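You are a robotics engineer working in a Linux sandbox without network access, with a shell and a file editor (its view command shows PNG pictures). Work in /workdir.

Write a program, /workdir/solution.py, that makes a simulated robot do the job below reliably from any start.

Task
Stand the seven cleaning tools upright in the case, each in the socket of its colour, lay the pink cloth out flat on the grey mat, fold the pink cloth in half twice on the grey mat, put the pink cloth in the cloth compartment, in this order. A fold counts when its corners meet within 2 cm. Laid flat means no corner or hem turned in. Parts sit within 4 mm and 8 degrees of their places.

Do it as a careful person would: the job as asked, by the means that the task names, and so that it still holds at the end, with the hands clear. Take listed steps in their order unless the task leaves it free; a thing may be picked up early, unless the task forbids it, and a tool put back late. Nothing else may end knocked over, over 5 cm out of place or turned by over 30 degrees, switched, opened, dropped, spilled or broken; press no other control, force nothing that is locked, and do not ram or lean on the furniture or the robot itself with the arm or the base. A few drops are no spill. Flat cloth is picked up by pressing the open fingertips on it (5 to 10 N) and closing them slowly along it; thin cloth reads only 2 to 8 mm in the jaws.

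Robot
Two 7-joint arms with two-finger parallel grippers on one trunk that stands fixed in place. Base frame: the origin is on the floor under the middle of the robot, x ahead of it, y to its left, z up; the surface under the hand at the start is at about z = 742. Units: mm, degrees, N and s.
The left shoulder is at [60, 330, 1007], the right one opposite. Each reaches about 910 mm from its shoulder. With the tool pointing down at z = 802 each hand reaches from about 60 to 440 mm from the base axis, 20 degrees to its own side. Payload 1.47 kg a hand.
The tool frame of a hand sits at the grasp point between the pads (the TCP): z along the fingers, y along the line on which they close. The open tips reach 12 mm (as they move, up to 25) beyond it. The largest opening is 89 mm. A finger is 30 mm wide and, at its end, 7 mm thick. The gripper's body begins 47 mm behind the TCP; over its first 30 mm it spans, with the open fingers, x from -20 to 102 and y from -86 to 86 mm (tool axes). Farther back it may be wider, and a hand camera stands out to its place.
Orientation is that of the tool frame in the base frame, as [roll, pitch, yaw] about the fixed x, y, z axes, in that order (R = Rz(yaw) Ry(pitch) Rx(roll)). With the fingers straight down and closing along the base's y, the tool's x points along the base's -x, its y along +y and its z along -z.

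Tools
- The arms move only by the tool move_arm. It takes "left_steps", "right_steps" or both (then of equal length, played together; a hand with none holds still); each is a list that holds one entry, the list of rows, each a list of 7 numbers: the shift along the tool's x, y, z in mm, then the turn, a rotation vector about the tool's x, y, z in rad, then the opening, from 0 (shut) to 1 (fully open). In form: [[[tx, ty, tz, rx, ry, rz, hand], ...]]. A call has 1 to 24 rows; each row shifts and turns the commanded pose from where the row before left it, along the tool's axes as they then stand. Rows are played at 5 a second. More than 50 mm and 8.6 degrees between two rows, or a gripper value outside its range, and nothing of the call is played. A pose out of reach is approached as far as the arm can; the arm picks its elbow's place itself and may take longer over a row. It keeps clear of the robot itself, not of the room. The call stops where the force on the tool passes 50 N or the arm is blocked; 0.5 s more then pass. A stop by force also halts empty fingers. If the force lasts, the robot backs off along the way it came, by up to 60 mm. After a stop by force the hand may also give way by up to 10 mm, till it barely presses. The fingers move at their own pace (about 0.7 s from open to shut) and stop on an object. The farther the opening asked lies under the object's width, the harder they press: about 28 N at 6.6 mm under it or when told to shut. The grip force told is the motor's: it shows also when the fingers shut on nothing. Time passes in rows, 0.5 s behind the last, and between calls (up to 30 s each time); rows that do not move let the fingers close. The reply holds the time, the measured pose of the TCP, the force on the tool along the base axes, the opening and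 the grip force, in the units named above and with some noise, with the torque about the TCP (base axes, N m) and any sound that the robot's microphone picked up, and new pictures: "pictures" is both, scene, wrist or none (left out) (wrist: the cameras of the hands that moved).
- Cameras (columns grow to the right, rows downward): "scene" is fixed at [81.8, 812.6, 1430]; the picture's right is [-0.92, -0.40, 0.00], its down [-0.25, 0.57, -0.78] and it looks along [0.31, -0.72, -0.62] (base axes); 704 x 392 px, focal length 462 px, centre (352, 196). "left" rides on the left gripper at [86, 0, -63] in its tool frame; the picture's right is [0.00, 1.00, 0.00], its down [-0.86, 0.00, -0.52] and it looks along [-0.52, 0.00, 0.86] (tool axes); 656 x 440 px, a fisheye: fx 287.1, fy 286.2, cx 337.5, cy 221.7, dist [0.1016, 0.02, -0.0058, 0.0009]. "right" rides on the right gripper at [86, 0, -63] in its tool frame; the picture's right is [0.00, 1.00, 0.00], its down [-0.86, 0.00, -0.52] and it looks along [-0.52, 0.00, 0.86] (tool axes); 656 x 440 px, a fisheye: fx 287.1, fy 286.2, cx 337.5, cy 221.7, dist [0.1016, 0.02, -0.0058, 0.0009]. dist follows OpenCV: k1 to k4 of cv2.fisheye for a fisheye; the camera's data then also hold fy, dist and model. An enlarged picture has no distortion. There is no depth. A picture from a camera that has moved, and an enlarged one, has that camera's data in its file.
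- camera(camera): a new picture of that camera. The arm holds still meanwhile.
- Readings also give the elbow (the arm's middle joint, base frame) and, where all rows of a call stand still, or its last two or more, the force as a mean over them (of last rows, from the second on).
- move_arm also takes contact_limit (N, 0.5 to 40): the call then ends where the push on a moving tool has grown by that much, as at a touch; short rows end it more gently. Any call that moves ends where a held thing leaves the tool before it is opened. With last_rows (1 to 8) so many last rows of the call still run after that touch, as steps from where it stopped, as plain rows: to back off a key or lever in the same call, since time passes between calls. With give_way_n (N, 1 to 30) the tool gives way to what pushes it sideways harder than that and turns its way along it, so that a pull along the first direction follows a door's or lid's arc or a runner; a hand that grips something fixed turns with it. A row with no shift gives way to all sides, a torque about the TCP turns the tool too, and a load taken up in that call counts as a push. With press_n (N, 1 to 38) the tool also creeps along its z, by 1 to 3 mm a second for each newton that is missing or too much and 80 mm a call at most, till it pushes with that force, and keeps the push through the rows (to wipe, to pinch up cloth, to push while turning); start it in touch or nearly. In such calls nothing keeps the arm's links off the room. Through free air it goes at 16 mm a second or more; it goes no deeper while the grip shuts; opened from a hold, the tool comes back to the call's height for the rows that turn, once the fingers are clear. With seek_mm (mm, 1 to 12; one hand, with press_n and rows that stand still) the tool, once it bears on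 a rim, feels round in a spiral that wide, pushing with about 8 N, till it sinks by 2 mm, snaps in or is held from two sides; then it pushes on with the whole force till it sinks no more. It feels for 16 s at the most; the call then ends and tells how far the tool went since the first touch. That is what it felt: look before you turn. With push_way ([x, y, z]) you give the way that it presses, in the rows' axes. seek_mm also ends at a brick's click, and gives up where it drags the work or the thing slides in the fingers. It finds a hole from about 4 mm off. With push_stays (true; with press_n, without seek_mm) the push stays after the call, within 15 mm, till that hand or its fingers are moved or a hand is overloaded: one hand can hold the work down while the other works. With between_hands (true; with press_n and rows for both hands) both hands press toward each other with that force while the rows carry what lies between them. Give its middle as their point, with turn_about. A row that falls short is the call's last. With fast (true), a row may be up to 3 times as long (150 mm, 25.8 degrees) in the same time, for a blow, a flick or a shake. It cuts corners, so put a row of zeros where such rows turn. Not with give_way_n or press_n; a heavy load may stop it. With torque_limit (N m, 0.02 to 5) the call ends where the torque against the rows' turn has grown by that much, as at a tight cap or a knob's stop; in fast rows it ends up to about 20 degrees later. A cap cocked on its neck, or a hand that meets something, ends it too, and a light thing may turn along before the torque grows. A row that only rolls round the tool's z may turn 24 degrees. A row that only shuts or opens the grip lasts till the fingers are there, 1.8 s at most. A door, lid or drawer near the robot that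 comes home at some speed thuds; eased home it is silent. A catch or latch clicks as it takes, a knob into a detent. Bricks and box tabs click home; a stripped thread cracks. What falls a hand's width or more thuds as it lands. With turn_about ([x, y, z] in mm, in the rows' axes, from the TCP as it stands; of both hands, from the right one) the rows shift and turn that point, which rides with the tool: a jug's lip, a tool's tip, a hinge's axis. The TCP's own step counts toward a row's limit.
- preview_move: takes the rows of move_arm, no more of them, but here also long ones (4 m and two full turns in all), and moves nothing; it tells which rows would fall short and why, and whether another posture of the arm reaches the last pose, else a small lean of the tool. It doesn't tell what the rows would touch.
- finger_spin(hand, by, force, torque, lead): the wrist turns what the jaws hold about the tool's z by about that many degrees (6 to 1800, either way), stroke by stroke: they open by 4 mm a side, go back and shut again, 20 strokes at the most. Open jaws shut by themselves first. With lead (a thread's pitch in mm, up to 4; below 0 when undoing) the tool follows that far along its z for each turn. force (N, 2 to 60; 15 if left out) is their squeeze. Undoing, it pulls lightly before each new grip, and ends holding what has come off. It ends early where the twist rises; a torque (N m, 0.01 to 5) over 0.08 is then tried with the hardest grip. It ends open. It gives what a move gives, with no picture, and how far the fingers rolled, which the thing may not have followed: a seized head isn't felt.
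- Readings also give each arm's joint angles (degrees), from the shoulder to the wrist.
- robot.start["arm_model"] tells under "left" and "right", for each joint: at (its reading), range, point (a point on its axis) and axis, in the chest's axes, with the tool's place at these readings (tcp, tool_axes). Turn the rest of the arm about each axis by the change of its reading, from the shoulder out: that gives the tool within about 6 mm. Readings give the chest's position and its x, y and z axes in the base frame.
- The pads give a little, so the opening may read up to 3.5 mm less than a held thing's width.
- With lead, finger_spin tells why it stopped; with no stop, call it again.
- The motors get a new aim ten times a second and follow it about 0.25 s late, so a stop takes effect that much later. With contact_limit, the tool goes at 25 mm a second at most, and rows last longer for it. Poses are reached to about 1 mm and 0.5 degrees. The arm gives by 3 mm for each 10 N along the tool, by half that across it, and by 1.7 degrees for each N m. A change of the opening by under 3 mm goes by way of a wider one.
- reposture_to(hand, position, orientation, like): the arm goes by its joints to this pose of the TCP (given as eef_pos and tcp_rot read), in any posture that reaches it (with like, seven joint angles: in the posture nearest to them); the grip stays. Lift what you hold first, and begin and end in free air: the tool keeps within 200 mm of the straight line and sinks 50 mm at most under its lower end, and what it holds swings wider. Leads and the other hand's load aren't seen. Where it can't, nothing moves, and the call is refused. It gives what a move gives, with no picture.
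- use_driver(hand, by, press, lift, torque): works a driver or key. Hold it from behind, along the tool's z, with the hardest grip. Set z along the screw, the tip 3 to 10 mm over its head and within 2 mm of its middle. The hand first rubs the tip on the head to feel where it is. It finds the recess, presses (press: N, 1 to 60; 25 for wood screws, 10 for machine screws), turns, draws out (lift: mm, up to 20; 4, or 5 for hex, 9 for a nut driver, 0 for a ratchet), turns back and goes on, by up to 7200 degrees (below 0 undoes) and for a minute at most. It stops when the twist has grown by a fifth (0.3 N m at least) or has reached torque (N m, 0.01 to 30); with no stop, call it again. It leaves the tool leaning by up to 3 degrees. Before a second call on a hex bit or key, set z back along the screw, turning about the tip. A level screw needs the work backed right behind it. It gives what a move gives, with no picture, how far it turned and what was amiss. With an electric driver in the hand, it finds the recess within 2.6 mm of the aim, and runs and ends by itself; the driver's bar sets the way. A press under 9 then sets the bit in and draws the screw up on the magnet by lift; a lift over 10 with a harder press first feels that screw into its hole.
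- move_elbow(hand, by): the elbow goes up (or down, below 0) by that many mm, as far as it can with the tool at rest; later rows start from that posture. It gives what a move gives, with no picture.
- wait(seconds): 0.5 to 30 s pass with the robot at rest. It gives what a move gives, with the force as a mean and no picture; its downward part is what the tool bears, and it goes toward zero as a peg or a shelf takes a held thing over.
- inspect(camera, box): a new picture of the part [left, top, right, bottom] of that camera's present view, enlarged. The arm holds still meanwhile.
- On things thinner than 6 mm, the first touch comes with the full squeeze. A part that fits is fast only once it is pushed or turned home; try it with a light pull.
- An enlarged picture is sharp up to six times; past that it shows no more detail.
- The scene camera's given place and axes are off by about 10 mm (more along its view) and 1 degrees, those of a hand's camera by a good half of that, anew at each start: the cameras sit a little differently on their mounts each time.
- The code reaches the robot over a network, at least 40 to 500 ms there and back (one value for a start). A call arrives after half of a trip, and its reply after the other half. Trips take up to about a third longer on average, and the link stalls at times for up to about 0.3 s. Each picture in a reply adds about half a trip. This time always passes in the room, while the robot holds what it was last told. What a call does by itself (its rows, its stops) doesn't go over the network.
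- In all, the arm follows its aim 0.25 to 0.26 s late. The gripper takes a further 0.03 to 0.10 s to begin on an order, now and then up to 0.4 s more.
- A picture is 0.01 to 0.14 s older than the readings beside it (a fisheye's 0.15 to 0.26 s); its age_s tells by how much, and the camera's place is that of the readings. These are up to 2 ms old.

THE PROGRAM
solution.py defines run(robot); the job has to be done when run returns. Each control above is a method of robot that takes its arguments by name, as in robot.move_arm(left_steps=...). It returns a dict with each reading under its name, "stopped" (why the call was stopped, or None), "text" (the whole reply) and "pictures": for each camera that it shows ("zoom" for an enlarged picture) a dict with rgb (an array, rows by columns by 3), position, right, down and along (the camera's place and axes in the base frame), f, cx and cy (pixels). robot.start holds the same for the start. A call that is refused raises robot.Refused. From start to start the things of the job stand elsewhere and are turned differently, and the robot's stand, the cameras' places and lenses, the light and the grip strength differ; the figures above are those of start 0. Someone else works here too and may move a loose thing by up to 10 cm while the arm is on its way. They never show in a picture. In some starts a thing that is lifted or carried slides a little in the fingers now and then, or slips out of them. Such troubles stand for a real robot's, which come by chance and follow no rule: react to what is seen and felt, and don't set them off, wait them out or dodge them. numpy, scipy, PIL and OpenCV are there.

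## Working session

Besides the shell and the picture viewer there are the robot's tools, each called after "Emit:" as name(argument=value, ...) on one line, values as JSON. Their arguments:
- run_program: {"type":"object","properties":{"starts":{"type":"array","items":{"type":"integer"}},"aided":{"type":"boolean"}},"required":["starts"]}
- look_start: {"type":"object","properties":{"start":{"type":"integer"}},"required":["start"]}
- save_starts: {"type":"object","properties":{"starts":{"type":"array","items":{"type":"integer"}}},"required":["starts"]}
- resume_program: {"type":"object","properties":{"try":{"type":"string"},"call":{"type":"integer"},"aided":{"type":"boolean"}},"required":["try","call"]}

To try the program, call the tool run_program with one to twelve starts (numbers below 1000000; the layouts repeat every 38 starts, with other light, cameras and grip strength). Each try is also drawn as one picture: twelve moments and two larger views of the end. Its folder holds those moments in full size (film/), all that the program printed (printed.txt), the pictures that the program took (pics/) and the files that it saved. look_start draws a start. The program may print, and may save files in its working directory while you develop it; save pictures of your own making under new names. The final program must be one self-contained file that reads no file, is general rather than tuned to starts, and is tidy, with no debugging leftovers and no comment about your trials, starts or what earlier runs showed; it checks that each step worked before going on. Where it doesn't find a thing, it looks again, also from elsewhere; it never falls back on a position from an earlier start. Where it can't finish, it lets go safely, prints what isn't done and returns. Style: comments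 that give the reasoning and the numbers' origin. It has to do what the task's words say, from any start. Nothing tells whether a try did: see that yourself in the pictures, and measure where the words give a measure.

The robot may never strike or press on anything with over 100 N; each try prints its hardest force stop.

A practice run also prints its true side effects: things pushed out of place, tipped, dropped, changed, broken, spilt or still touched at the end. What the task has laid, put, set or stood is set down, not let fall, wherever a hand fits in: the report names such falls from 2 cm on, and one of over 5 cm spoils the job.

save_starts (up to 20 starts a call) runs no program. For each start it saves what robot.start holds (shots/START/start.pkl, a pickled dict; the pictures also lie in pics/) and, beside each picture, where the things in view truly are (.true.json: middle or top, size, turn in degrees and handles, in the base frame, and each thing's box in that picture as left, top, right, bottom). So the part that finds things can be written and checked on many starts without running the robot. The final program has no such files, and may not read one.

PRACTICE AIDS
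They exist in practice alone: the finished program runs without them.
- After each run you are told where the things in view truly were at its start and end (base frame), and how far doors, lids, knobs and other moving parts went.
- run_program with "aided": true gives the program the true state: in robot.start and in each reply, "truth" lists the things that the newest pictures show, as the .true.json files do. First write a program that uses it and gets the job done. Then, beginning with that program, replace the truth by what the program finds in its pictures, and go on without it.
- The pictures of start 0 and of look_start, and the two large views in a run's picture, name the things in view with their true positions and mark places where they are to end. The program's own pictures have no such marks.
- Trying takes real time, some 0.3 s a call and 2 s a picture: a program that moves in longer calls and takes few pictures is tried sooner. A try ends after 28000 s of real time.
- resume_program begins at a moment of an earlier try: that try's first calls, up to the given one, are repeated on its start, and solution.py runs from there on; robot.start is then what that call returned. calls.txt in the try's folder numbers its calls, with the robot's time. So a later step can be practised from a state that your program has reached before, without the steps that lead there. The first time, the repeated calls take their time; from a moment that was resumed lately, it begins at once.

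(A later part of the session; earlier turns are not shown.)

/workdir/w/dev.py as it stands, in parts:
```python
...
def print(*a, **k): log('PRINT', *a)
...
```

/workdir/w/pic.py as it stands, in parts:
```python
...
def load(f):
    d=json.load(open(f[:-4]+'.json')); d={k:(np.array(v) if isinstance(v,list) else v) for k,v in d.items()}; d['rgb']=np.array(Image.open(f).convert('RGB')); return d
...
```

```bash
cd /workdir; cat src/30_find.py src/35_site.py
```

```text
# ------------------------------------------------------------------------------------------
# Finding the case and the mat, and calibrating the cameras
# ------------------------------------------------------------------------------------------
def colour_match(rgb, kind):
    """From 0 to 1: how much each pixel has this tool's colour."""
    hue, saturation, value = cv2.split(cv2.cvtColor(rgb / 255, cv2.COLOR_RGB2HSV))
    off = wrap(hue - kind.hue)
    # A hue belongs to the nearest of the tools' and the cloth's, up to 25 degrees away.
    others = wrap(np.array([k.hue for k in KINDS if k is not kind] + [CLOTH_HUE]) - kind.hue)
    room = np.minimum(min(25, others[others > 0].min() / 2) - off,
                      off - max(-25, others[others < 0].max() / 2))
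    # The bluish mat and warm shadows reach a saturation of 0.3, other greys half of that.
    # In the dark, hue means nothing.
    grey = 0.27 if kind.hue < 60 or 200 < kind.hue < 240 else 0.15
    return (np.clip(0.5 + room / 6, 0, 1) * np.clip((saturation - grey) / 0.12, 0, 1)
            * np.clip((saturation * value - 0.03) / 0.04, 0, 1)).astype(np.float32)


def spot_case(view):
    """The case's rough frame, where the seven rings fit the picture best, or None."""
    pitch = 2.0
    grid = level_grid(view.position, 560, CASE_TOP, pitch)
    radii = length(level_grid(np.zeros(2), 30, 0, pitch))
    ring_maps = []
    for kind in KINDS:
        off = np.abs(radii - (kind.radius + SOCKET_PLAY + RING_WIDTH / 2))
        ring, beside = off <= 2, (off >= 4) & (off <= 7)
        kernel = (ring / ring.sum() - beside / beside.sum()).astype(np.float32)
        match = cv2.filter2D(view.resample(colour_match(view.rgb, kind), grid), -1, kernel)
        ring_maps.append(cv2.dilate(np.clip(match, 0, 0.4) / 0.4, np.ones((3, 3))) + 0.2 * match)
    best_score, best = 3.0, None        # as good as three clear rings; chance gives under two
    for turn in range(-180, 180, 2):
        total = 0
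        for kind, ring_map in zip(KINDS, ring_maps):
            shift = np.rint(Frame(np.zeros(2), turn).to_base(kind.socket) / pitch).astype(int)
            total = total + np.roll(ring_map, -shift[::-1], axis=(0, 1))
        if total.max() > best_score:
            best_score, best = total.max(), Frame(grid[peak(total)][:2], turn)
    return best


def socket_field(case):
    """The corners of the part of the case that holds the sockets, with a margin."""
    return at_height(case.to_base(list(itertools.product((-158, -32), (-100, 100)))), CASE_TOP)


def edge_offsets(profiles, steps):
    """Where profiles, sampled at steps from inside to outside, fall; and by how much. The
    area under a profile gives the edge's place finer than a pixel, however blurred it is."""
    inside, outside = profiles[:, :4].mean(axis=1), profiles[:, -4:].mean(axis=1)
    fall = inside - outside
    share = np.clip((profiles - outside[:, None]) / np.maximum(fall, 1e-6)[:, None], 0, 1)
    return steps[0] + (steps[1] - steps[0]) * (share.sum(axis=1) - 0.5), fall


def ring_middles(view, case):
    """The middle of each ring that shows well, within 18 mm of where the case has it."""
    spokes = toward(np.arange(0, 360, 7.5))
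    chroma = np.ptp(view.rgb, axis=2)
    matches = {kind: colour_match(view.rgb, kind) for kind in KINDS}

    def around(image, middles, radii):
        points = middles[..., None, None, :] + np.asarray(radii)[:, None] * spokes[:, None, :]
        return view.sample(image, at_height(points, CASE_TOP))

    def fit(kind, middles):
        values = around(matches[kind], middles, kind.radius + SOCKET_PLAY + RING_WIDTH + np.array([-2, 2]))
        return values[..., 0] - values[..., 1]

    wide, near = (level_grid(np.zeros(2), half, 0, pitch)[..., :2].reshape(-1, 2)
                  for half, pitch in ((18, 1.5), (5, 0.5)))
    shift = wide[np.argmax(sum(fit(k, case.to_base(k.socket) + wide).mean(axis=1) for k in KINDS))]
    steps = np.linspace(-2, 2, 41)
    found = {}
    for kind in KINDS:
        outer = kind.radius + SOCKET_PLAY + RING_WIDTH
        middles = case.to_base(kind.socket) + shift + near
        scores = fit(kind, middles).mean(axis=1)
        middle = middles[scores >= scores.max() - 0.02].mean(axis=0)
        for _ in range(2):
            offsets, fall = edge_offsets(around(chroma, middle, outer + steps), steps)
            clear = (fall > 12) & (fit(kind, middle) > 0.3)
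            if clear.mean() < 0.55:     # a circle is well fixed by more than half of it
                break
            circle = least_squares(lambda x: offsets[clear] - x[2] - spokes[clear] @ x[:2],
                                   np.zeros(3), loss="soft_l1", f_scale=0.1).x
            middle = middle + circle[:2]
        else:
            found[kind] = middle
    return found


def fit_frame(local, seen):
    """The frame that carries the local points nearest to those seen."""
    a, b = (points @ [1, 1j] for points in (local - local.mean(axis=0), seen - seen.mean(axis=0)))
    turn = np.degrees(np.angle(np.sum(b * a.conj())))
    return Frame(seen.mean(axis=0) - Frame(np.zeros(2), turn).to_base(local.mean(axis=0)), turn)


def fit_mount(sightings, case, doubt):
    """The camera's mount and the case's frame that explain (picture, kinds, pixels) sightings
    of the rings, and each sighting's remaining error. The case is known to doubt mm."""
    def errors(x):
        frame = Frame(x[6:8], x[8])
        return [View(picture, x[:6]).on_level(pixels, CASE_TOP)[:, :2]
                - frame.to_base([kind.socket for kind in kinds]) for picture, kinds, pixels in sightings]

    def residuals(x):
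        # A weak pull toward the given mount, which is good to some 6 mm and 0.6 degrees.
        return np.r_[np.concatenate(errors(x)).ravel(), 0.2 * x[:3] / 6, 0.2 * x[3:6] / 0.6,
                     0.2 * (x[6:8] - case.middle) / doubt]

    x = least_squares(residuals, np.r_[np.zeros(6), case.middle, case.turn]).x
    return x[:6], Frame(x[6:8], x[8]), np.array([length(e).mean() for e in errors(x)])


def spot_mat(view):
    """The mat's frame, or None: the rectangle of its size that is darker and bluer than what
    lies round it."""
    pitch = 2.0
    grid = level_grid(view.position, 560, MAT_Z, pitch)
    red, _, blue = cv2.split(np.log(view.resample(cv2.GaussianBlur(view.rgb, (0, 0), 0.8), grid) + 10))
    shown = cv2.erode(view.shows(grid).astype(np.uint8), np.ones((7, 7)))
    best_score, best = 0.45, None       # nearly half of the border shows clearly
    for turn in range(-44, 46, 2):
        total = np.zeros_like(red)
        for side in range(4):
            outward, along = toward([turn + 90 * side, turn + 90 * side + 90])
            across, width = MAT_SIZE[side % 2], MAT_SIZE[1 - side % 2]
            step = np.rint(2 * outward).astype(int)[::-1]
            brighter, redder = (np.roll(image, -step, axis=(0, 1)) - np.roll(image, step, axis=(0, 1))
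                                for image in (red, red - blue))
            border = np.minimum(brighter / 0.25, redder / 0.08)
            border = (np.clip(border, 0, 1) + 0.05 * np.clip(border, 0, 3)) * shown
            for place in np.linspace(-0.45, 0.45, 10):
                shift = np.rint((outward * across / 2 + along * width * place) / pitch).astype(int)
                total += np.roll(border, -shift[::-1], axis=(0, 1)) / 40
        if total.max() > best_score:
            best_score, best = total.max(), Frame(grid[peak(total)][:2], turn)
    return best


# ------------------------------------------------------------------------------------------
# What stands where, and how much room a hand has among it
# ------------------------------------------------------------------------------------------
def finger_reach(gap):
    """How far the fingertips lie beyond the TCP; they swing back as they open."""
    return float(np.interp(gap, [0, 15, 30, 45, 60, 75, 89], [24.3, 25.2, 24.9, 23.4, 21, 17.2, 12.3]))


def corner_drop(tilt):
    """How far a fingertip's corner lies under its middle when the hand is tilted edgeways."""
    return 15 * abs(np.sin(np.radians(tilt)))


def hand_points(hand, gap):
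    """Points on the outside of the hand, in the tool's axes, from boxes round its parts."""
    pad, end, knuckle = gap / 2, finger_reach(gap), 52 + 0.38 * gap
    finger = [(-15, 15, pad, pad + 7, end - 15, end), (-15, 15, pad, pad + 13, end - 52, end - 15),
              (-9, 9, pad, pad + 23, end - 52, end - 28), (-10, 10, pad, (pad + 23 + knuckle) / 2, end - 60, end - 45),
              (-10, 10, pad, knuckle, end - 85, end - 58)]
    boxes = [(box, 5) for box in finger] + [((a, b, -d, -c, e, f), 5) for a, b, c, d, e, f in finger]
    x, y, z = hand.camera_at
    boxes += [((-27, 27, -52, 52, -90, -47), 9), ((-56, 45, -50, 50, -290, -75), 20),
              ((x - 14, x + 28, y - 15, y + 15, z - 34, z + 10), 9), ((30, x, -6, 6, -115, z - 15), 12)]
    points = []
    for box, pitch in boxes:
        low, high = np.array(box[::2], float), np.array(box[1::2], float)
        lines = [np.linspace(a, b, int((b - a) / pitch) + 2) for a, b in zip(low, high)]
        solid = np.stack(np.meshgrid(*lines), axis=-1).reshape(-1, 3)
        points.append(solid[np.any((solid == low) | (solid == high), axis=1)])
    return np.concatenate(points)


class Site:
    """The latest knowledge of the table."""

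    def __init__(self, rig):
        self.rig = rig
        self.case = self.mat = None
        self.tools = {}

    def socket(self, kind):
        """The tool as it is to stand."""
        return Tool(kind, at_height(self.case.to_base(kind.socket), CASE_FLOOR), UP)

    def packed(self, kind):
        tool = self.tools.get(kind)
        return tool is not None and tool.upright and length(tool.foot - self.socket(kind).foot) < 4

    def on_table(self, points, margin=0.0):
        local = self.mat.to_local(points)
        return np.all((local > TABLE_FROM_MAT[0] + margin) & (local < TABLE_FROM_MAT[1] - margin), axis=-1)

    def ground(self, points):
        """The height of what a thing would rest on at these places."""
        def within(local, size):
            return np.all(np.abs(local) < size / 2, axis=-1)

        in_case = self.case.to_local(points)
        return np.select([within(in_case - COMPARTMENT_AT, COMPARTMENT_SIZE), within(in_case, CASE_SIZE),
                          within(self.mat.to_local(points), MAT_SIZE)], [CASE_FLOOR, CASE_TOP, MAT_Z], TABLE_Z)

    def case_distance(self, points):
        local = self.case.to_local(points)
        hollow = np.abs(local - COMPARTMENT_AT).max(axis=1) - COMPARTMENT_SIZE / 2
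        solid = outside(*(np.abs(local) - CASE_SIZE / 2).T, points[:, 2] - CASE_TOP)
        return np.maximum(solid, np.minimum(-hollow, points[:, 2] - CASE_FLOOR))

    def fixed_clearance(self, points):
        """The least distance of these points from the table, the wall and the case."""
        wall = TABLE_FROM_MAT[1, 0] - self.mat.to_local(points)[:, 0].max()
        return min(points[:, 2].min() - TABLE_Z, wall, self.case_distance(points).min())

    def tool_clearance(self, points, ignore=None):
        return min((tool.distance(points).min() for tool in self.tools.values() if tool.kind is not ignore),
                   default=np.inf)

    def clearance(self, points):
        return min(self.fixed_clearance(points), self.tool_clearance(points))

    def travel(self, hand, goal, gap=None, load=()):
        """Up, across and down, high enough to pass everything by 15 mm, also with the points
        of a load. The way across curves round the shoulder, where the arm can't go."""
        start = hand.pose
        points = np.concatenate([hand_points(hand, max(hand.gap, gap or 0)), start.to_local(np.reshape(load, (-1, 3)))])
        for height in min(start.tcp[2], goal.tcp[2]) + np.arange(0, 190, 10):
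            ends = [[hand.heading(pose.tcp), length((pose.tcp - hand.shoulder)[:2]), max(pose.tcp[2], height),
                     wrap(pose.yaw, hand.heading(pose.tcp)), *pose.lean] for pose in (start, goal)]
            path = [Pose(at_height(hand.shoulder[:2] + radius * toward(heading), z), yaw, np.array(lean))
                    for heading, radius, z, yaw, *lean in np.linspace(*ends, 31)]
            if all(self.clearance(pose.to_base(points)) > 15 for pose in path):
                break
        self.rig.move(hand.to(path[0], stride=25))
        self.rig.move(*(hand.to(pose, gap) for pose in path[10::10]), hand.to(goal, stride=30))

    def look_down(self, hand, place, distance=400, slant=0):
        self.rig.move(hand.to(hand.view_pose(at_height(place, TABLE_Z), distance, slant), OPEN))
        self.rig.settle()
        return hand.look()

    def search(self, hand, spot, name):
        """Looks at the table from one place after another on this hand's side."""
        for x, y in ((540, 220), (680, 300), (440, 150), (600, 60), (600, 450)):
            view = self.look_down(hand, (x, 80 + y * hand.side))
            found = spot(view)
            if found:
                return found
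        raise Setback(f"the {name} was not found")

    def balance_white(self, hand):
        """The table round the case is neutral, so its colour is that of the light and camera."""
        view = hand.look()
        points = at_height(self.case.middle + 230 * toward(np.arange(0, 360, 2)), TABLE_Z)
        colours = np.stack([view.sample(channel, points) for channel in cv2.split(view.picture["rgb"])], axis=1)
        colours = colours[view.shows(points) & (colours.max(axis=1) < 250)].astype(float)
        if len(colours) > 10:
            light = colours[colours.min(axis=1) >= np.median(colours.min(axis=1))]
            hand.white = np.clip(np.median(light / light.mean(axis=1, keepdims=True), axis=0), 0.85, 1.15)

    def calibrate(self, hand, views, doubt):
        """The given camera poses are off by more than the sockets' play. Seen from several
        sides and distances, the rings fix both the camera's true mount and the case."""
        sightings = []
        for distance, slant, twist in views:
            field = socket_field(self.case)
            self.rig.move(hand.to(hand.view_pose(field.mean(axis=0), distance, slant, twist, above=8)))
            self.rig.settle()
            if not sightings:
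                self.balance_white(hand)
            view = hand.look_closely(field)
            rings = ring_middles(view, self.case)
            if len(rings) >= 3:
                sightings.append((view.picture, list(rings), view.project(at_height(list(rings.values()), CASE_TOP))))
        if len(sightings) < len(views) - 1:
            raise Setback("the rings were not seen well enough to calibrate")
        mount, case, errors = fit_mount(sightings, self.case, doubt)
        if errors.max() > 2:
            raise Setback("the views of the rings disagree")
        hand.mount = mount
        return case

    def survey(self):
        rig, left, right = self.rig, self.rig.left, self.rig.right
        rig.rest(right)
        rig.rest(left)
        self.case = self.search(left, spot_case, "case")
        self.case = self.calibrate(left, ((380, 0, 0), (280, 0, 90), (220, -20, 0), (280, 0, -90), (330, 20, -20)), 30)
        rig.rest(left)
        self.calibrate(right, ((440, 15, 0), (400, 15, 70), (340, 0, 0), (400, 15, -70)), 1)
        self.mat = self.search(right, spot_mat, "mat")
        rig.rest(right)

    def follow_case(self, view):
        """Updates the case from the rings in a picture; tells whether they were about there."""
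        rings = ring_middles(view, self.case)
        while rings:
            local, seen = np.array([kind.socket for kind in rings], float), np.array(list(rings.values()))
            # One or two rings can only confirm the case's place and trim it a little.
            shift = np.clip((seen - self.case.to_base(local)).mean(axis=0), -3, 3)
            case = fit_frame(local, seen) if len(rings) > 2 else Frame(self.case.middle + shift, self.case.turn)
            errors = length(case.to_base(local) - seen)
            if errors.max() < 0.8:
                packed = [kind for kind in KINDS if self.packed(kind)]
                self.case = case
                self.tools.update({kind: self.socket(kind) for kind in packed})
                return True
            del rings[list(rings)[np.argmax(errors)]]
        return False

    def spot_tool(self, kind, views, least=0.35):
        """The tool as it best explains these pictures: packed, standing or lying. Or None."""
        matches = [colour_match(view.rgb, kind) for view in views]

        def best_two(scores):
            """A true place looks right from two sides, even if it is hidden from others."""
            return np.tensordot([0.4, 0.6], np.sort(scores, axis=0)[-2:], 1)

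        def rated(foot, axis, lowest=0.0):
            foot, axis = (array.reshape(-1, 3) for array in np.broadcast_arrays(foot, axis))
            if not len(foot):
                return 0, None
            scores = best_two([Tool(kind, foot, axis).likeness(*seen, lowest) for seen in zip(views, matches)])
            return scores.max(), Tool(kind, foot[np.argmax(scores)], axis[np.argmax(scores)])

        def coloured(points):
            return points[best_two([view.sample(match, points) for view, match in zip(views, matches)]) > 0.5]

        places = level_grid(self.mat.to_base(TABLE_FROM_MAT.mean(axis=0)), 480, 0, 3.0).reshape(-1, 3)
        places = places[self.on_table(places, -30)]
        places[:, 2] = self.ground(places)
        level = at_height(toward(np.arange(0, 360, 12)), 0)
        low = 0.35 * kind.body      # under the label's white letters
        packed = rated(self.socket(kind).foot + level_grid(np.zeros(2), 2, 0, 2.0), UP, CASE_TOP - CASE_FLOOR)
        standing = rated(coloured(places + low * UP) - low * UP, UP)
        lying = rated(coloured(places + kind.radius * UP)[:, None] - low * level, level)
        # The more freedom a guess has, the better it has to fit.
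        score, tool = max((1.5 * packed[0], self.socket(kind)), standing, (lying[0] - 0.1, lying[1]),
                          key=lambda entry: entry[0])
        return tool if score > least else None

    def find_tools(self):
        """Looks the table over until all the tools are found, from more places if need be."""
        hand, views = self.rig.left, []
        self.rig.rest(self.rig.right)
        self.rig.rest(hand)
        for places in (((-20, 580), (-90, 430), (-20, 280), (-90, 130)), ((60, -40), (160, 250), (160, 500))):
            views += [self.look_down(hand, self.mat.to_base(place), slant=-12) for place in places]
            if not self.follow_case(min(views, key=lambda view: length(view.position[:2] - self.case.middle))):
                self.case = self.search(hand, spot_case, "case")
            found = {kind: self.spot_tool(kind, views) for kind in KINDS}
            self.tools = {kind: tool for kind, tool in found.items() if tool}
            if all(found.values()):
                return

    def check_neighbours(self, view, tool):
        """Makes sure that no other tool has been put near this one since the table was seen."""
        for kind, known in self.tools.items():
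            if kind is not tool.kind and not self.packed(kind) and length(known.foot - tool.foot) < 220:
                seen = self.spot_tool(kind, [view, view], 0.7)
                if seen and seen.upright and length(seen.foot - known.foot) > 20 and refit_tool(view, seen):
                    raise Setback(f"the {kind.name} has been moved")
```

```bash
cd /workdir; cat src/50_clothsee.py w/dev.py w/exp1.py w/build.sh w/mont.py; cat w/exp2.py
```

```text
# ------------------------------------------------------------------------------------------
# Seeing the cloth
# ------------------------------------------------------------------------------------------
CLOTH_HUE = 335.0
CLOTH_SIZE = 280.0
OUTLINE_PITCH = 0.5


def pinkness(rgb):
    """Above 0 on the cloth. Red exceeds green there by a fifth of their sum or more, in light
    and in shade; unlike on the red and the purple tool, blue lies between the two."""
    red, green, blue = cv2.split(rgb)
    excess = red - green
    return np.minimum.reduce([excess - 0.13 * (red + green) - 3,
                              4 * (blue - green - 0.06 * excess), 2 * (red - blue) + 0.3 * excess])


@dataclass
class Corner:
    """A sharp, jutting point of the cloth's outline."""
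    at: np.ndarray
    sides: np.ndarray       # unit vectors along the outline, away from the point
    runs: np.ndarray        # how far the outline keeps straight along each of them
    blunt: float            # how far the outline stays behind the point where the sides meet

    @property
    def inward(self):
        return unit(self.sides.sum(axis=0))

    @property
    def angle(self):
        return np.degrees(np.arccos(np.clip(self.sides[0] @ self.sides[1], -1, 1)))

    @property
    def promise(self):
        """From 0 to 1: how much this looks like one of the cloth's own corners, lying free.
        Those are sharp and square with straight hems, where a fold is rounded."""
        return (np.exp(-((self.angle - 88) / 22) ** 2 - (self.blunt / 1.2) ** 2)
                * np.sqrt(np.prod(np.clip(self.runs / 45, 0, 1))))


class Outline:
    """The cloth's outline, anticlockwise, as it falls on the level that the cloth lies on."""

    def __init__(self, points):
        self.points = points
        self.area = cv2.contourArea(points.astype(np.float32))
        self.middle = points.mean(axis=0)

    @classmethod
    def seen(cls, view, middle, half, z=MAT_Z):
        """The outline of the largest pink patch within half of middle, or None."""
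        pitch = max(OUTLINE_PITCH, half / 600)
        grid = level_grid(middle, half, z, pitch)
        pink = view.resample(pinkness(cv2.GaussianBlur(view.rgb, (0, 0), 0.7)), grid) > 0
        contours, _ = cv2.findContours(pink.astype(np.uint8), cv2.RETR_EXTERNAL, cv2.CHAIN_APPROX_NONE)
        contour = max(contours, key=cv2.contourArea, default=None)
        if contour is None or cv2.contourArea(contour) * pitch ** 2 < 0.05 * CLOTH_SIZE ** 2:
            return None
        if cv2.contourArea(contour, oriented=True) < 0:
            contour = contour[::-1]
        points = gaussian_filter1d(grid[contour[:, 0, 1], contour[:, 0, 0], :2], 1.0, axis=0, mode="wrap")
        way = np.r_[0, np.cumsum(length(np.diff(points, axis=0)))]
        even = np.arange(0, way[-1], OUTLINE_PITCH)
        return cls(np.stack([np.interp(even, way, column) for column in points.T], axis=1))

    def _stretch(self, index, start, stop):
        """The outline from start to stop mm beyond a point (negative: before it)."""
        steps = np.arange(start, stop, np.sign(stop - start) * OUTLINE_PITCH) / OUTLINE_PITCH
        return self.points[(index + np.rint(steps).astype(int)) % len(self.points)]

    @cached_property
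    def corners(self):
        reach = int(5 / OUTLINE_PITCH)
        chords = (np.roll(self.points, -reach, axis=0) - self.points) @ [1, 1j]
        bend = np.degrees(np.angle(chords * np.roll(chords, reach).conj()))
        corners = []
        for index in np.flatnonzero((bend > 35) & (bend == maximum_filter1d(bend, 2 * reach, mode="wrap"))):
            anchors, sides, runs = [], [], []
            for way in (1, -1):
                near, far = self._stretch(index, 2.5 * way, 10 * way), self._stretch(index, 2.5 * way, 330 * way)
                side = unit(near[-4:].mean(axis=0) - near[:4].mean(axis=0))
                # A hem may curve gently; it has ended where it has swerved by 30 degrees.
                swerved = unit(far[reach:] - far[:-reach]) @ side < np.cos(np.radians(30))
                anchors.append(near.mean(axis=0))
                sides.append(side)
                runs.append(5 + OUTLINE_PITCH * np.argmax(np.r_[swerved, True]))
            along = np.linalg.lstsq(np.c_[sides[0], -sides[1]], anchors[1] - anchors[0], rcond=None)[0]
            blunt = length(self._stretch(index, -4, 4) - (anchors[0] + along[0] * sides[0])).min()
            corners.append(Corner(self.points[index], np.array(sides), np.array(runs), blunt))
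        return sorted(corners, key=lambda corner: -corner.promise)


# ---- development hooks (not part of the final program)
import builtins, time as _time, traceback, pickle, json as _json
np.set_printoptions(precision=1, suppress=True, linewidth=250)
_log = open('log.txt', 'w'); TRUTH = {}; _N = [0]; _T0 = _time.time(); _SIM=[0]
def log(*a): builtins.print('[%d %.0fs]' % (_N[0], _SIM[0]), *[round(float(v),2) if isinstance(v,(float,np.floating)) else v for v in a], file=_log, flush=True)
def print(*a, **k): log('PRINT', *a)
class Spy:
    def __init__(s, robot):
        s._r = robot; s.Refused = robot.Refused; s.start = dict(robot.start); s._note(robot.start)
        if s.start.get('time_s') != 0.0:
            s.start = dict(s.wait(seconds=0.5)); s.start['pictures'] = {c: s.camera(camera=c)['pictures'][c] for c in ('left', 'right')}
    def _note(s, r):
        for t in r.get('truth') or []: TRUTH[t['name']] = t
        _SIM[0] = r.get('time_s', _SIM[0])
    def __getattr__(s, name):
        def call(**kw):
            t = _time.time(); r = getattr(s._r, name)(**kw); _N[0] += 1; s._note(r)
            if name in ('move_arm', 'reposture_to', 'move_elbow'):
                hs = [h for h in ('left', 'right') if h + '_steps' in kw or kw.get('hand') == h]
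                log('  .', name[-5:], len(kw.get(hs[0] + '_steps', [[]])[0]), {k: v for k, v in kw.items() if 'steps' not in k and name == 'move_arm'} or '', '%.0fr' % (_time.time() - t),
                    *['%s %s F%s g%.1f/%.0f J%s' % (h[0].upper(), np.array(r[h + '_eef_pos']), np.array(r[h + '_force']), r[h + '_finger_gap'], r[h + '_grasp_force'], np.round(r[h + '_joint angles']).astype(int)) for h in hs], r['text'].split('time_s')[0].strip()[:260].replace('\n', ' '), (r['stopped'] or '')[:110])
            return r
        return call
def ctruth():
    t = TRUTH.get('pink cloth'); return np.array(t['own_corners']) if t else np.zeros((0, 3))
_seen = Outline.seen.__func__
def _seen2(cls, view, middle, half, z=MAT_Z):
    o = _seen(cls, view, middle, half, z); pitch = half / 250
    im = view.resample(view.rgb, level_grid(middle, half, z, pitch)); im = np.ascontiguousarray((255 * (im / 255) ** .75).astype('u1').transpose(1, 0, 2)[::-1, ::-1, ::-1])
    px = lambda p: tuple(np.rint(250 - (np.array(p)[:2] - middle[:2])[::-1] / pitch).astype(int).tolist())
    for i, c in enumerate(ctruth()):
        p = px(view.on_level(view.project(c), z)); cv2.circle(im, p, 7, (0, 255, 255), 1); cv2.putText(im, str(i), (p[0] - 20, p[1] + 5), 0, .55, (0, 255, 255), 1)
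    for c in (o.corners if o else []):
        if c.promise > .03: cv2.circle(im, px(c.at), 2, (0, 255, 0), -1); cv2.putText(im, '%d' % (100 * c.promise), px(c.at - 10 * pitch * c.inward), 0, .55, (0, 255, 0), 1)
    cv2.imwrite('%s%04d.png' % ('o' if half > 150 else 'c', _N[0]), im)
    pickle.dump(dict(pic={k: v for k, v in view.picture.items() if k != 'rgb'}, png=cv2.imencode('.png', view.picture['rgb'])[1], position=view.position, axes=view.axes, middle=middle, half=half, z=z, truth=ctruth(), open=TRUTH.get('pink cloth', {}).get('lies_open')), open('o%04d.pkl' % _N[0], 'wb'))
    if half > 150: log('outline area', o and o.area / CLOTH_SIZE ** 2, 'open', TRUTH.get('pink cloth', {}).get('lies_open'), 'top', TRUTH.get('pink cloth', {}).get('top_z'), 'truth', ctruth().astype(int).tolist())
    return o
Outline.seen = classmethod(_seen2)
_fit_mount = fit_mount
def fit_mount(s, c, d):
    r = _fit_mount(s, c, d); log('mount', np.round(r[0], 2).tolist(), r[1].middle, r[1].turn, 'err', np.round(r[2], 2).tolist(), [len(x[1]) for x in s]); return r
def _hook(obj, name, after):
    f = getattr(obj, name) if not isinstance(obj, dict) else obj[name]
    def g(*a, **k):
        r = f(*a, **k); after(r, *a, **k); return r
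    if isinstance(obj, dict): obj[name] = g
    else: setattr(obj, name, g)
def terr(t): return None if t is None else str((t.at(t.kind.height / 2) - TRUTH[t.kind.name]["centre"]) if t.kind.name in TRUTH else t.foot) + ("" if t.upright else "LYING" + str(t.axis))
_hook(Site, 'spot_tool', lambda r, s, k, v, *a: a or log('  spot', k.name, len(v), terr(r)))
_hook(Site, 'follow_case', lambda r, s, v: log('  case', r, len(ring_middles(v, s.case)), s.case.middle, s.case.turn))
_hook(globals(), 'refit_tool', lambda r, v, t: log('  refit', t.kind.name, r and r.foot - t.foot, terr(r)))
_hook(globals(), 'refit_held', lambda r, v, t, p: log('  held', t.kind.name, r and (r.foot - t.foot) @ p.axes))
_hook(Packer, 'choose_grip', lambda g, s, t: None)

def _pre(obj, name, before):
    f = getattr(obj, name)
    def g(*a, **k): before(*a, **k); return f(*a, **k)
    setattr(obj, name, g)
_pre(Packer, 'take', lambda s, g, p: log('grip', g.kind.name, g.hand.name[0], g.tilt))
def look_cloth(site, hand):
    rig=site.rig; m=at_height(site.mat.middle,MAT_Z)
    rig.move(hand.to(hand.view_pose(m,400),OPEN)); rig.settle()
    v=hand.look_closely(at_height(site.mat.corners(MAT_SIZE+60),MAT_Z)); return Outline.seen(v,m,260)
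def refine(site,hand,c):
    rig=site.rig; p=at_height(c.at,MAT_Z)
    rig.move(hand.to(hand.view_pose(p,200,above=18),OPEN)); rig.settle()
    v=hand.look_closely(level_grid(p,70,MAT_Z,70)); o=Outline.seen(v,p,90)
    cs=[k for k in (o.corners if o else []) if length(k.at-c.at)<25]
    return cs[0] if cs else c
def pinch(site,hand,xy,closing,gap):
    rig=site.rig; best=None
    for yaw in (closing+90,closing-90):
        for tilt in (0,10,-10,20,-20,30,-30):
            q=Pose.putting(TIP,at_height(xy,MAT_Z+15*abs(np.sin(np.radians(tilt)))),yaw,tilt*toward(yaw))
            if hand.reaches(q):
                cost=abs(tilt)*5+abs(wrap(yaw-hand.heading(xy)))
                if best is None or cost<best[0]: best=cost,q
    q=best[1]
    rig.move(hand.to(q+70*UP,gap),hand.to(q+9*UP))
    rig.move(hand.to(q+-6*UP,stride=4),contact_limit=4)
    rig.move(hand.to(rows=2),hand.to(gap=0,rows=3),hand.to(rows=2),press_n=7); q=hand.pose
    rig.move(hand.to(q+10*UP,stride=3),hand.to(q+40*UP,stride=15))
    log('pinched',hand.gap)
    if hand.gap<.7: raise Slipped('empty')
def strip(site,hand):
    m=site.mat.middle; s=hand.side; yaw=hand.pose.yaw
    yaw=np.clip(wrap(yaw,hand.heading(m)),hand.heading(m)-110,hand.heading(m)+110)
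    f=lambda y,h: hand.tip_pose(np.array([m[0]-40,m[1]+s*y,MAT_Z+h]),yaw)
    site.rig.move(hand.to(hand.tip_pose(at_height(hand.tip,MAT_Z+200),yaw)),hand.to(f(-150,400)),hand.to(rows=2),hand.to(f(170,110),stride=35))
def run(robot):
    rig=Rig(Spy(robot)); site=Site(rig); L,R=rig.hands
    def pc(hand,c):
        for i in range(3):
            c=refine(site,hand,c)
            try: return pinch(site,hand,c.at+(14+3*i)*c.inward,bearing(c.inward),38+4*i)
            except Slipped as e: log('FAIL',e)
        raise Setback('no pinch')
    try:
        site.survey(); log('mat',site.mat,TRUTH['grey mat']['top'],TRUTH['black kit case']['centre'])
        o=look_cloth(site,R); pc(R,o.corners[0]); strip(site,R)
        o=look_cloth(site,L); c=max(o.corners,key=lambda c:length(c.at-R.tip[:2])+30*c.promise); pc(L,c)
        rig.move(R.to(R.pose+-70*UP),R.to(gap=45,rows=2),R.to(R.pose+120*UP)); rig.rest(R)
        strip(site,L)
        o=look_cloth(site,R); c=max(o.corners,key=lambda c:length(c.at-L.tip[:2])+30*c.promise); c=refine(site,R,c)
        k=np.argmax(c.runs); s=min(c.runs[k]-15,75); n=unit(c.inward-c.sides[k]*(c.inward@c.sides[k])); log('asym',c.runs,s)
        pinch(site,R,c.at+s*c.sides[k]+13*n,bearing(n),36)
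        m=site.mat.middle
        both=lambda x,w,h,**k: L.to(L.tip_pose(np.array([m[0]+x,m[1]+w/2,MAT_Z+h]),-90,(20,0)),**k)|R.to(R.tip_pose(np.array([m[0]+x,m[1]-w/2,MAT_Z+h]),yr,(20,0)),**k)
        yr=wrap(-90,R.pose.yaw,180)
        rig.move(both(0,270,310)); rig.move(both(0,400,310,stride=5),contact_limit=2); w=length(L.tip-R.tip); log('taut',w); w-=8
        rig.move(both(150,w,310),both(150,w,310,rows=2),both(-130,w,30,stride=30),both(-150,w,12,stride=20),both(-150,w,12,gap=40,rows=2),both(-160,w,120))
        rig.rest(L); look_cloth(site,R)
    except Exception: log(traceback.format_exc())
#!/bin/bash
# build.sh            -> final solution.py ; build.sh dev [files] -> with logging hooks
cd /workdir; cat src/*.py > w/sol.py
if [ -z "$1" ]; then cp w/sol.py solution.py; else shift; cat w/sol.py w/dev.py "$@" > solution.py; fi
python3 -m py_compile solution.py
"""mont.py cols width spec...   spec = file | rundir:kind:slice (kind may be empty); writes w/a.png"""
import sys,glob,os
from PIL import Image, ImageDraw
def mont(files,out,cols=3,w=656,hmax=None):
    ims=[Image.open(f).convert('RGB') for f in files]
    hmax=hmax or w
    def fit(im):
        k=min(w/im.size[0],hmax/im.size[1]); return im.resize((int(im.size[0]*k),int(im.size[1]*k)),Image.LANCZOS)
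    ims=[fit(i) for i in ims]
    rows=[ims[i:i+cols] for i in range(0,len(ims),cols)]
    H=[max(i.size[1] for i in r) for r in rows]
    M=Image.new('RGB',(max(sum(i.size[0] for i in r) for r in rows),sum(H)));d=ImageDraw.Draw(M)
    for i,im in enumerate(ims):
        x,y=sum(j.size[0] for j in rows[i//cols][:i%cols]),sum(H[:i//cols]); M.paste(im,(x,y)); d.text((x+3,y+3),files[i].replace('pics/','').replace('runs/','')[:-4],fill=(255,255,0))
    M.save(out)
def expand(s):
    if ':' not in s: return [s]
    d,k,sl=s.split(':',2)
    fs=sorted(f for f in glob.glob(f'runs/{d}/pics/*{k}.png') if '/000_' not in f)
    if ',' in sl or (sl and ':' not in sl): return [fs[int(i)] for i in sl.split(',') if i]
    return fs[slice(*[int(v) if v else None for v in sl.split(':')])] if sl else fs
if __name__=='__main__':
    if os.path.exists('w/a.png'): os.remove('w/a.png')
    mont([f for s in sys.argv[3:] for f in expand(s)],'w/a.png',int(sys.argv[1]),int(sys.argv[2]))
def run(robot):
    rig=Rig(Spy(robot)); site=Site(rig); L,R=rig.hands
    try:
        site.survey(); p=Packer(site)
        if DROP:
            site.find_tools(); rng=np.random.default_rng(int(site.case.middle[0]))
            for k in rng.choice(KINDS,2,replace=False):
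                g,_=p.choose_grip(site.tools[k]); p.take(g,g.pose(site.tools[k],p.best_yaw(g,site.tools[k])[1])); h=g.hand; q=h.pose
                rig.move(h.to(q+120*UP),h.to(Pose(at_height(q.tcp[:2]*.6+.4*site.case.middle,q.tcp[2]+120),q.yaw,(10,10)))); rig.move(h.to(h.pose+-50*UP)); rig.move(h.to(gap=50,rows=5)); p.loads.clear(); p.let_go(); site.find_tools()
        for i in range(10):
            try:
                if p.step(): log('DONE'); break
            except Setback as e:
                log('SETBACK',e); p.let_go()
        p.let_go()
    except Exception:
        log(traceback.format_exc()); rig.robot.wait(seconds=2); rig.robot.camera(camera='left'); rig.robot.camera(camera='scene')
```

```bash
cd /workdir; python3 - <<'E'
import json,glob
for f in sorted(glob.glob('shots/1/pics/*.true.json'))[:3]:
    for t in (json.load(open(f)) if isinstance(json.load(open(f)),list) else json.load(open(f)).get('things')):
        if 'cloth' in t['name'] or 'mat' in t['name']: print(f, t)
E
cat w/sum.sh w/ts.sh; ls runs/009_start1 | head -50; python3 w/mont.py 4 400 runs/009_start1/o*.png runs/009_start9/o*.png
```

```text
shots/1/pics/000_left.true.json {'name': 'pink cloth', 'centre': [525.0, -115.0, 762.0], 'corners': [[452.0, -50.0, 761.0], [512.0, -216.0, 743.0], [621.0, -93.0, 763.0], [592.0, -44.0, 743.0]], 'top_z': 796.0, 'own_corners': [[452.0, -50.0, 761.0], [508.0, -105.0, 743.0], [482.0, -160.0, 745.0], [592.0, -44.0, 743.0]], 'lies_open': 0.28, 'box': [89, 170, 179, 270]}
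shots/1/pics/000_left.true.json {'name': 'grey mat', 'top': [560.0, -105.0, 742.0], 'size': [360.0, 380.0], 'yaw': -90.0}
shots/1/pics/000_left.true.json {'name': 'cloth compartment', 'top': [707.0, 227.0, 746.0], 'size': [180.0, 180.0], 'yaw': -17.0}
shots/1/pics/000_right.true.json {'name': 'pink cloth', 'centre': [525.0, -115.0, 762.0], 'corners': [[452.0, -50.0, 761.0], [512.0, -216.0, 743.0], [621.0, -93.0, 763.0], [592.0, -44.0, 743.0]], 'top_z': 796.0, 'own_corners': [[452.0, -50.0, 761.0], [508.0, -105.0, 743.0], [482.0, -160.0, 745.0], [592.0, -44.0, 743.0]], 'lies_open': 0.28, 'box': [273, 169, 386, 270]}
shots/1/pics/000_right.true.json {'name': 'grey mat', 'top': [560.0, -105.0, 742.0], 'size': [360.0, 380.0], 'yaw': -90.0}
shots/1/pics/000_right.true.json {'name': 'cloth compartment', 'top': [707.0, 227.0, 746.0], 'size': [180.0, 180.0], 'yaw': -17.0}
shots/1/pics/000_scene.true.json {'name': 'pink cloth', 'centre': [525.0, -115.0, 762.0], 'corners': [[452.0, -50.0, 761.0], [512.0, -216.0, 743.0], [621.0, -93.0, 763.0], [592.0, -44.0, 743.0]], 'top_z': 796.0, 'own_corners': [[452.0, -50.0, 761.0], [508.0, -105.0, 743.0], [482.0, -160.0, 745.0], [592.0, -44.0, 743.0]], 'lies_open': 0.28, 'box': [306, 143, 374, 185]}
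shots/1/pics/000_scene.true.json {'name': 'grey mat', 'top': [560.0, -105.0, 742.0], 'size': [360.0, 380.0], 'yaw': -90.0}
shots/1/pics/000_scene.true.json {'name': 'cloth compartment', 'top': [707.0, 227.0, 746.0], 'size': [180.0, 180.0], 'yaw': -17.0}
#!/bin/bash
cd /workdir; date; for d in runs/$1*; do echo == $d; grep -v -E "\]   \.|^  |outline|^$|Traceback|mount|\] mat ${2:+|$2}" $d/log.txt | cut -c1-${W:-170} | tr '\n' ';'; echo; done
#!/bin/bash
cd /workdir; w/sum.sh $1 "$2" | sed -E "s/\[[0-9]* [0-9]*s\] +//g; s/ (gel pot|dropper bottle|keyboard brush|screen spray|lens pen|swab tube|air duster)//g; s/ +/ /g; s/\[ /[/g; s/ \]/]/g; s/;(grip|TODO)/\n\1/g"
calls.txt
film
film.png
log.txt
pics
printed.txt
solution.pyTraceback (most recent call last):
  File "/workdir/w/mont.py", line 24, in <module>
    mont([f for s in sys.argv[3:] for f in expand(s)],'w/a.png',int(sys.argv[1]),int(sys.argv[2]))
    ~~~~^^^^^^^^^^^^^^^^^^^^^^^^^^^^^^^^^^^^^^^^^^^^^^^^^^^^^^^^^^^^^^^^^^^^^^^^^^^^^^^^^^^^^^^^^^
  File "/workdir/w/mont.py", line 5, in mont
    ims=[Image.open(f).convert('RGB') for f in files]
         ~~~~~~~~~~^^^
    fp = builtins.open(filename, "rb")
FileNotFoundError: [Errno 2] No such file or directory: 'runs/009_start1/o*.png'
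```

View /workdir/w/a.png

```text
The path /workdir/w/a.png does not exist. Please provide a valid path.
```

View /workdir/start0/pics/000_scene.png

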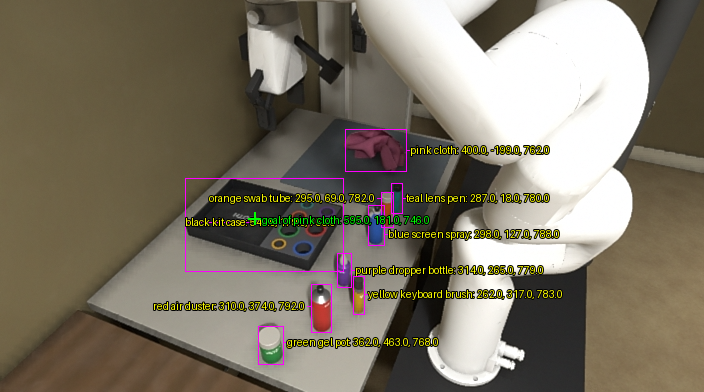

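```bash
cd /workdir; grep -h -B2 -A3 -i taut runs/00[5-9]*/log.txt runs/00[4-9]*/printed.txt | cut -c1-330 | head -20; grep -h "press_n" runs/009_start1/log.txt | cut -c1-300 | head -3; cd w; cat t4.py | head -30; cat tab.py | head -20
```

```text
[77 174s]   . move 7  9r L [ 599.5   31.5 1074.7] F[ 0.3 -0.2 -0.7] g0.0/23 J[ 46  14 -15  88  -8  62 -56] R [ 599.  -238.2 1073.3] F[ 0.3  0.4 -0.6] g2.6/28 J[ 43  -3 -31 109  -7  54 104]  
[78 178s]   . move 14 {'contact_limit': 2} 9r L [ 601.5   97.8 1075.1] F[ 0.4 -0.1 -0.3] g0.0/22 J[ 42   8 -17  96  -7  58 -62] R [ 602.6 -302.6 1077.1] F[-0.1 -0.5  0.1] g2.6/28 J[ 39  -4 -34 109  -4  54  96]  
[78 178s] taut 400.49
[79 184s]   . move 24  17r L [452.7  92.1 776.9] F[ 0.3  0.9 -0.1] g40.0/0 J[ 62  15 -31 144 -28   6 -29] R [ 450.4 -298.6  777. ] F[-0.3 -0.6  0.6] g40.4/0 J[ 33   5 -26 161   5  -5  93]  
[80 186s]   . move 3  2r L [442.6  91.1 885.1] F[0.3 0.2 0.1] g40.0/0 J[ 65  -6 -30 143 -31  28 -31] R [ 440.5 -298.6  887. ] F[ 1.4 -0.7  0.1] g40.4/0 J[ 34 -24 -33 159 -33  25 119]  
[81 188s]   . move 2  1r L [441.8  90.9 949.5] F[ 0.3 -0.7  0.1] g40.0/0 J[ 65 -14 -28 138 -29  41 -34]  
import sys,pickle,time,types; sys.path.insert(0,'/workdir/w')
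from sol import *; from tab import truth
def fake(s):
    d=pickle.load(open(f'/workdir/shots/{s}/start.pkl','rb')); T=truth(s); rig=Rig(types.SimpleNamespace(start=d)); site=Site(rig)
    C=T['black kit case']; site.case=Frame(np.array(C['centre'][:2]),C['yaw']); site.mat=Frame(np.array(T.get('grey mat',{'top':[660,-255]})['top'][:2],float),0)
    site.tools={k:Tool(k,at_height(T[k.name]['centre'],T[k.name]['foot_top_z'][0]),UP) for k in KINDS if k.name in T}; return site
if __name__=='__main__':
  for s in range(38):
    site=fake(s); p=Packer(site); out=[]; t=time.time()
    for k in p.choose_order(list(site.tools)):
        try: g,r=p.choose_grip(site.tools[k]); out.append('%s-%s%d:%.0f'%(k.name[0],g.hand.name[0],g.tilt,r) if r<7 else '')
        except Setback: out.append('NONE')
        site.tools[k]=site.socket(k)
    print(s,*out,end='|')
import json,pickle,numpy as np
def truth(i):
    T={}
    for c in ['scene','left','right']:
        for t in json.load(open(f'/workdir/shots/{i}/pics/000_{c}.true.json'))['things']: T.setdefault(t['name'],t)
    return T
if __name__=='__main__':
  sizes={}
  for i in range(38):
    try:T=truth(i)
    except Exception: continue
    d=pickle.load(open(f'shots/{i}/start.pkl','rb'))
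    c=T['black kit case'];m=T.get('grey mat',{'top':None,'yaw':None});cl=T.get('pink cloth',{'centre':[0,0],'lies_open':0,'top_z':0})
    tools=[t for n,t in T.items() if n.split()[0] in 'blue red purple yellow green orange teal'.split() and 'size' in t]
    P=np.array([t['centre'][:2] for t in tools]);R=np.array([t['size'][0]/2 for t in tools])
    D=np.linalg.norm(P[:,None]-P[None],axis=2)-R[:,None]-R[None]+np.eye(len(P))*1e3
    for n,t in T.items(): sizes.setdefault(n,set()).add(tuple(t.get('size',[])))
    print(i,'case',c['centre'][:2],c['yaw'],c['foot_top_z'],'mat',m['top'],m['yaw'],'cl',cl['centre'][:2],cl['lies_open'],cl['top_z'],'n',len(tools),'x',P[:,0].min(),P[:,0].max(),'y',P[:,1].min(),P[:,1].max(),'gap %.0f'%D.min())
  for k,v in sizes.items(): print(k,v)
```

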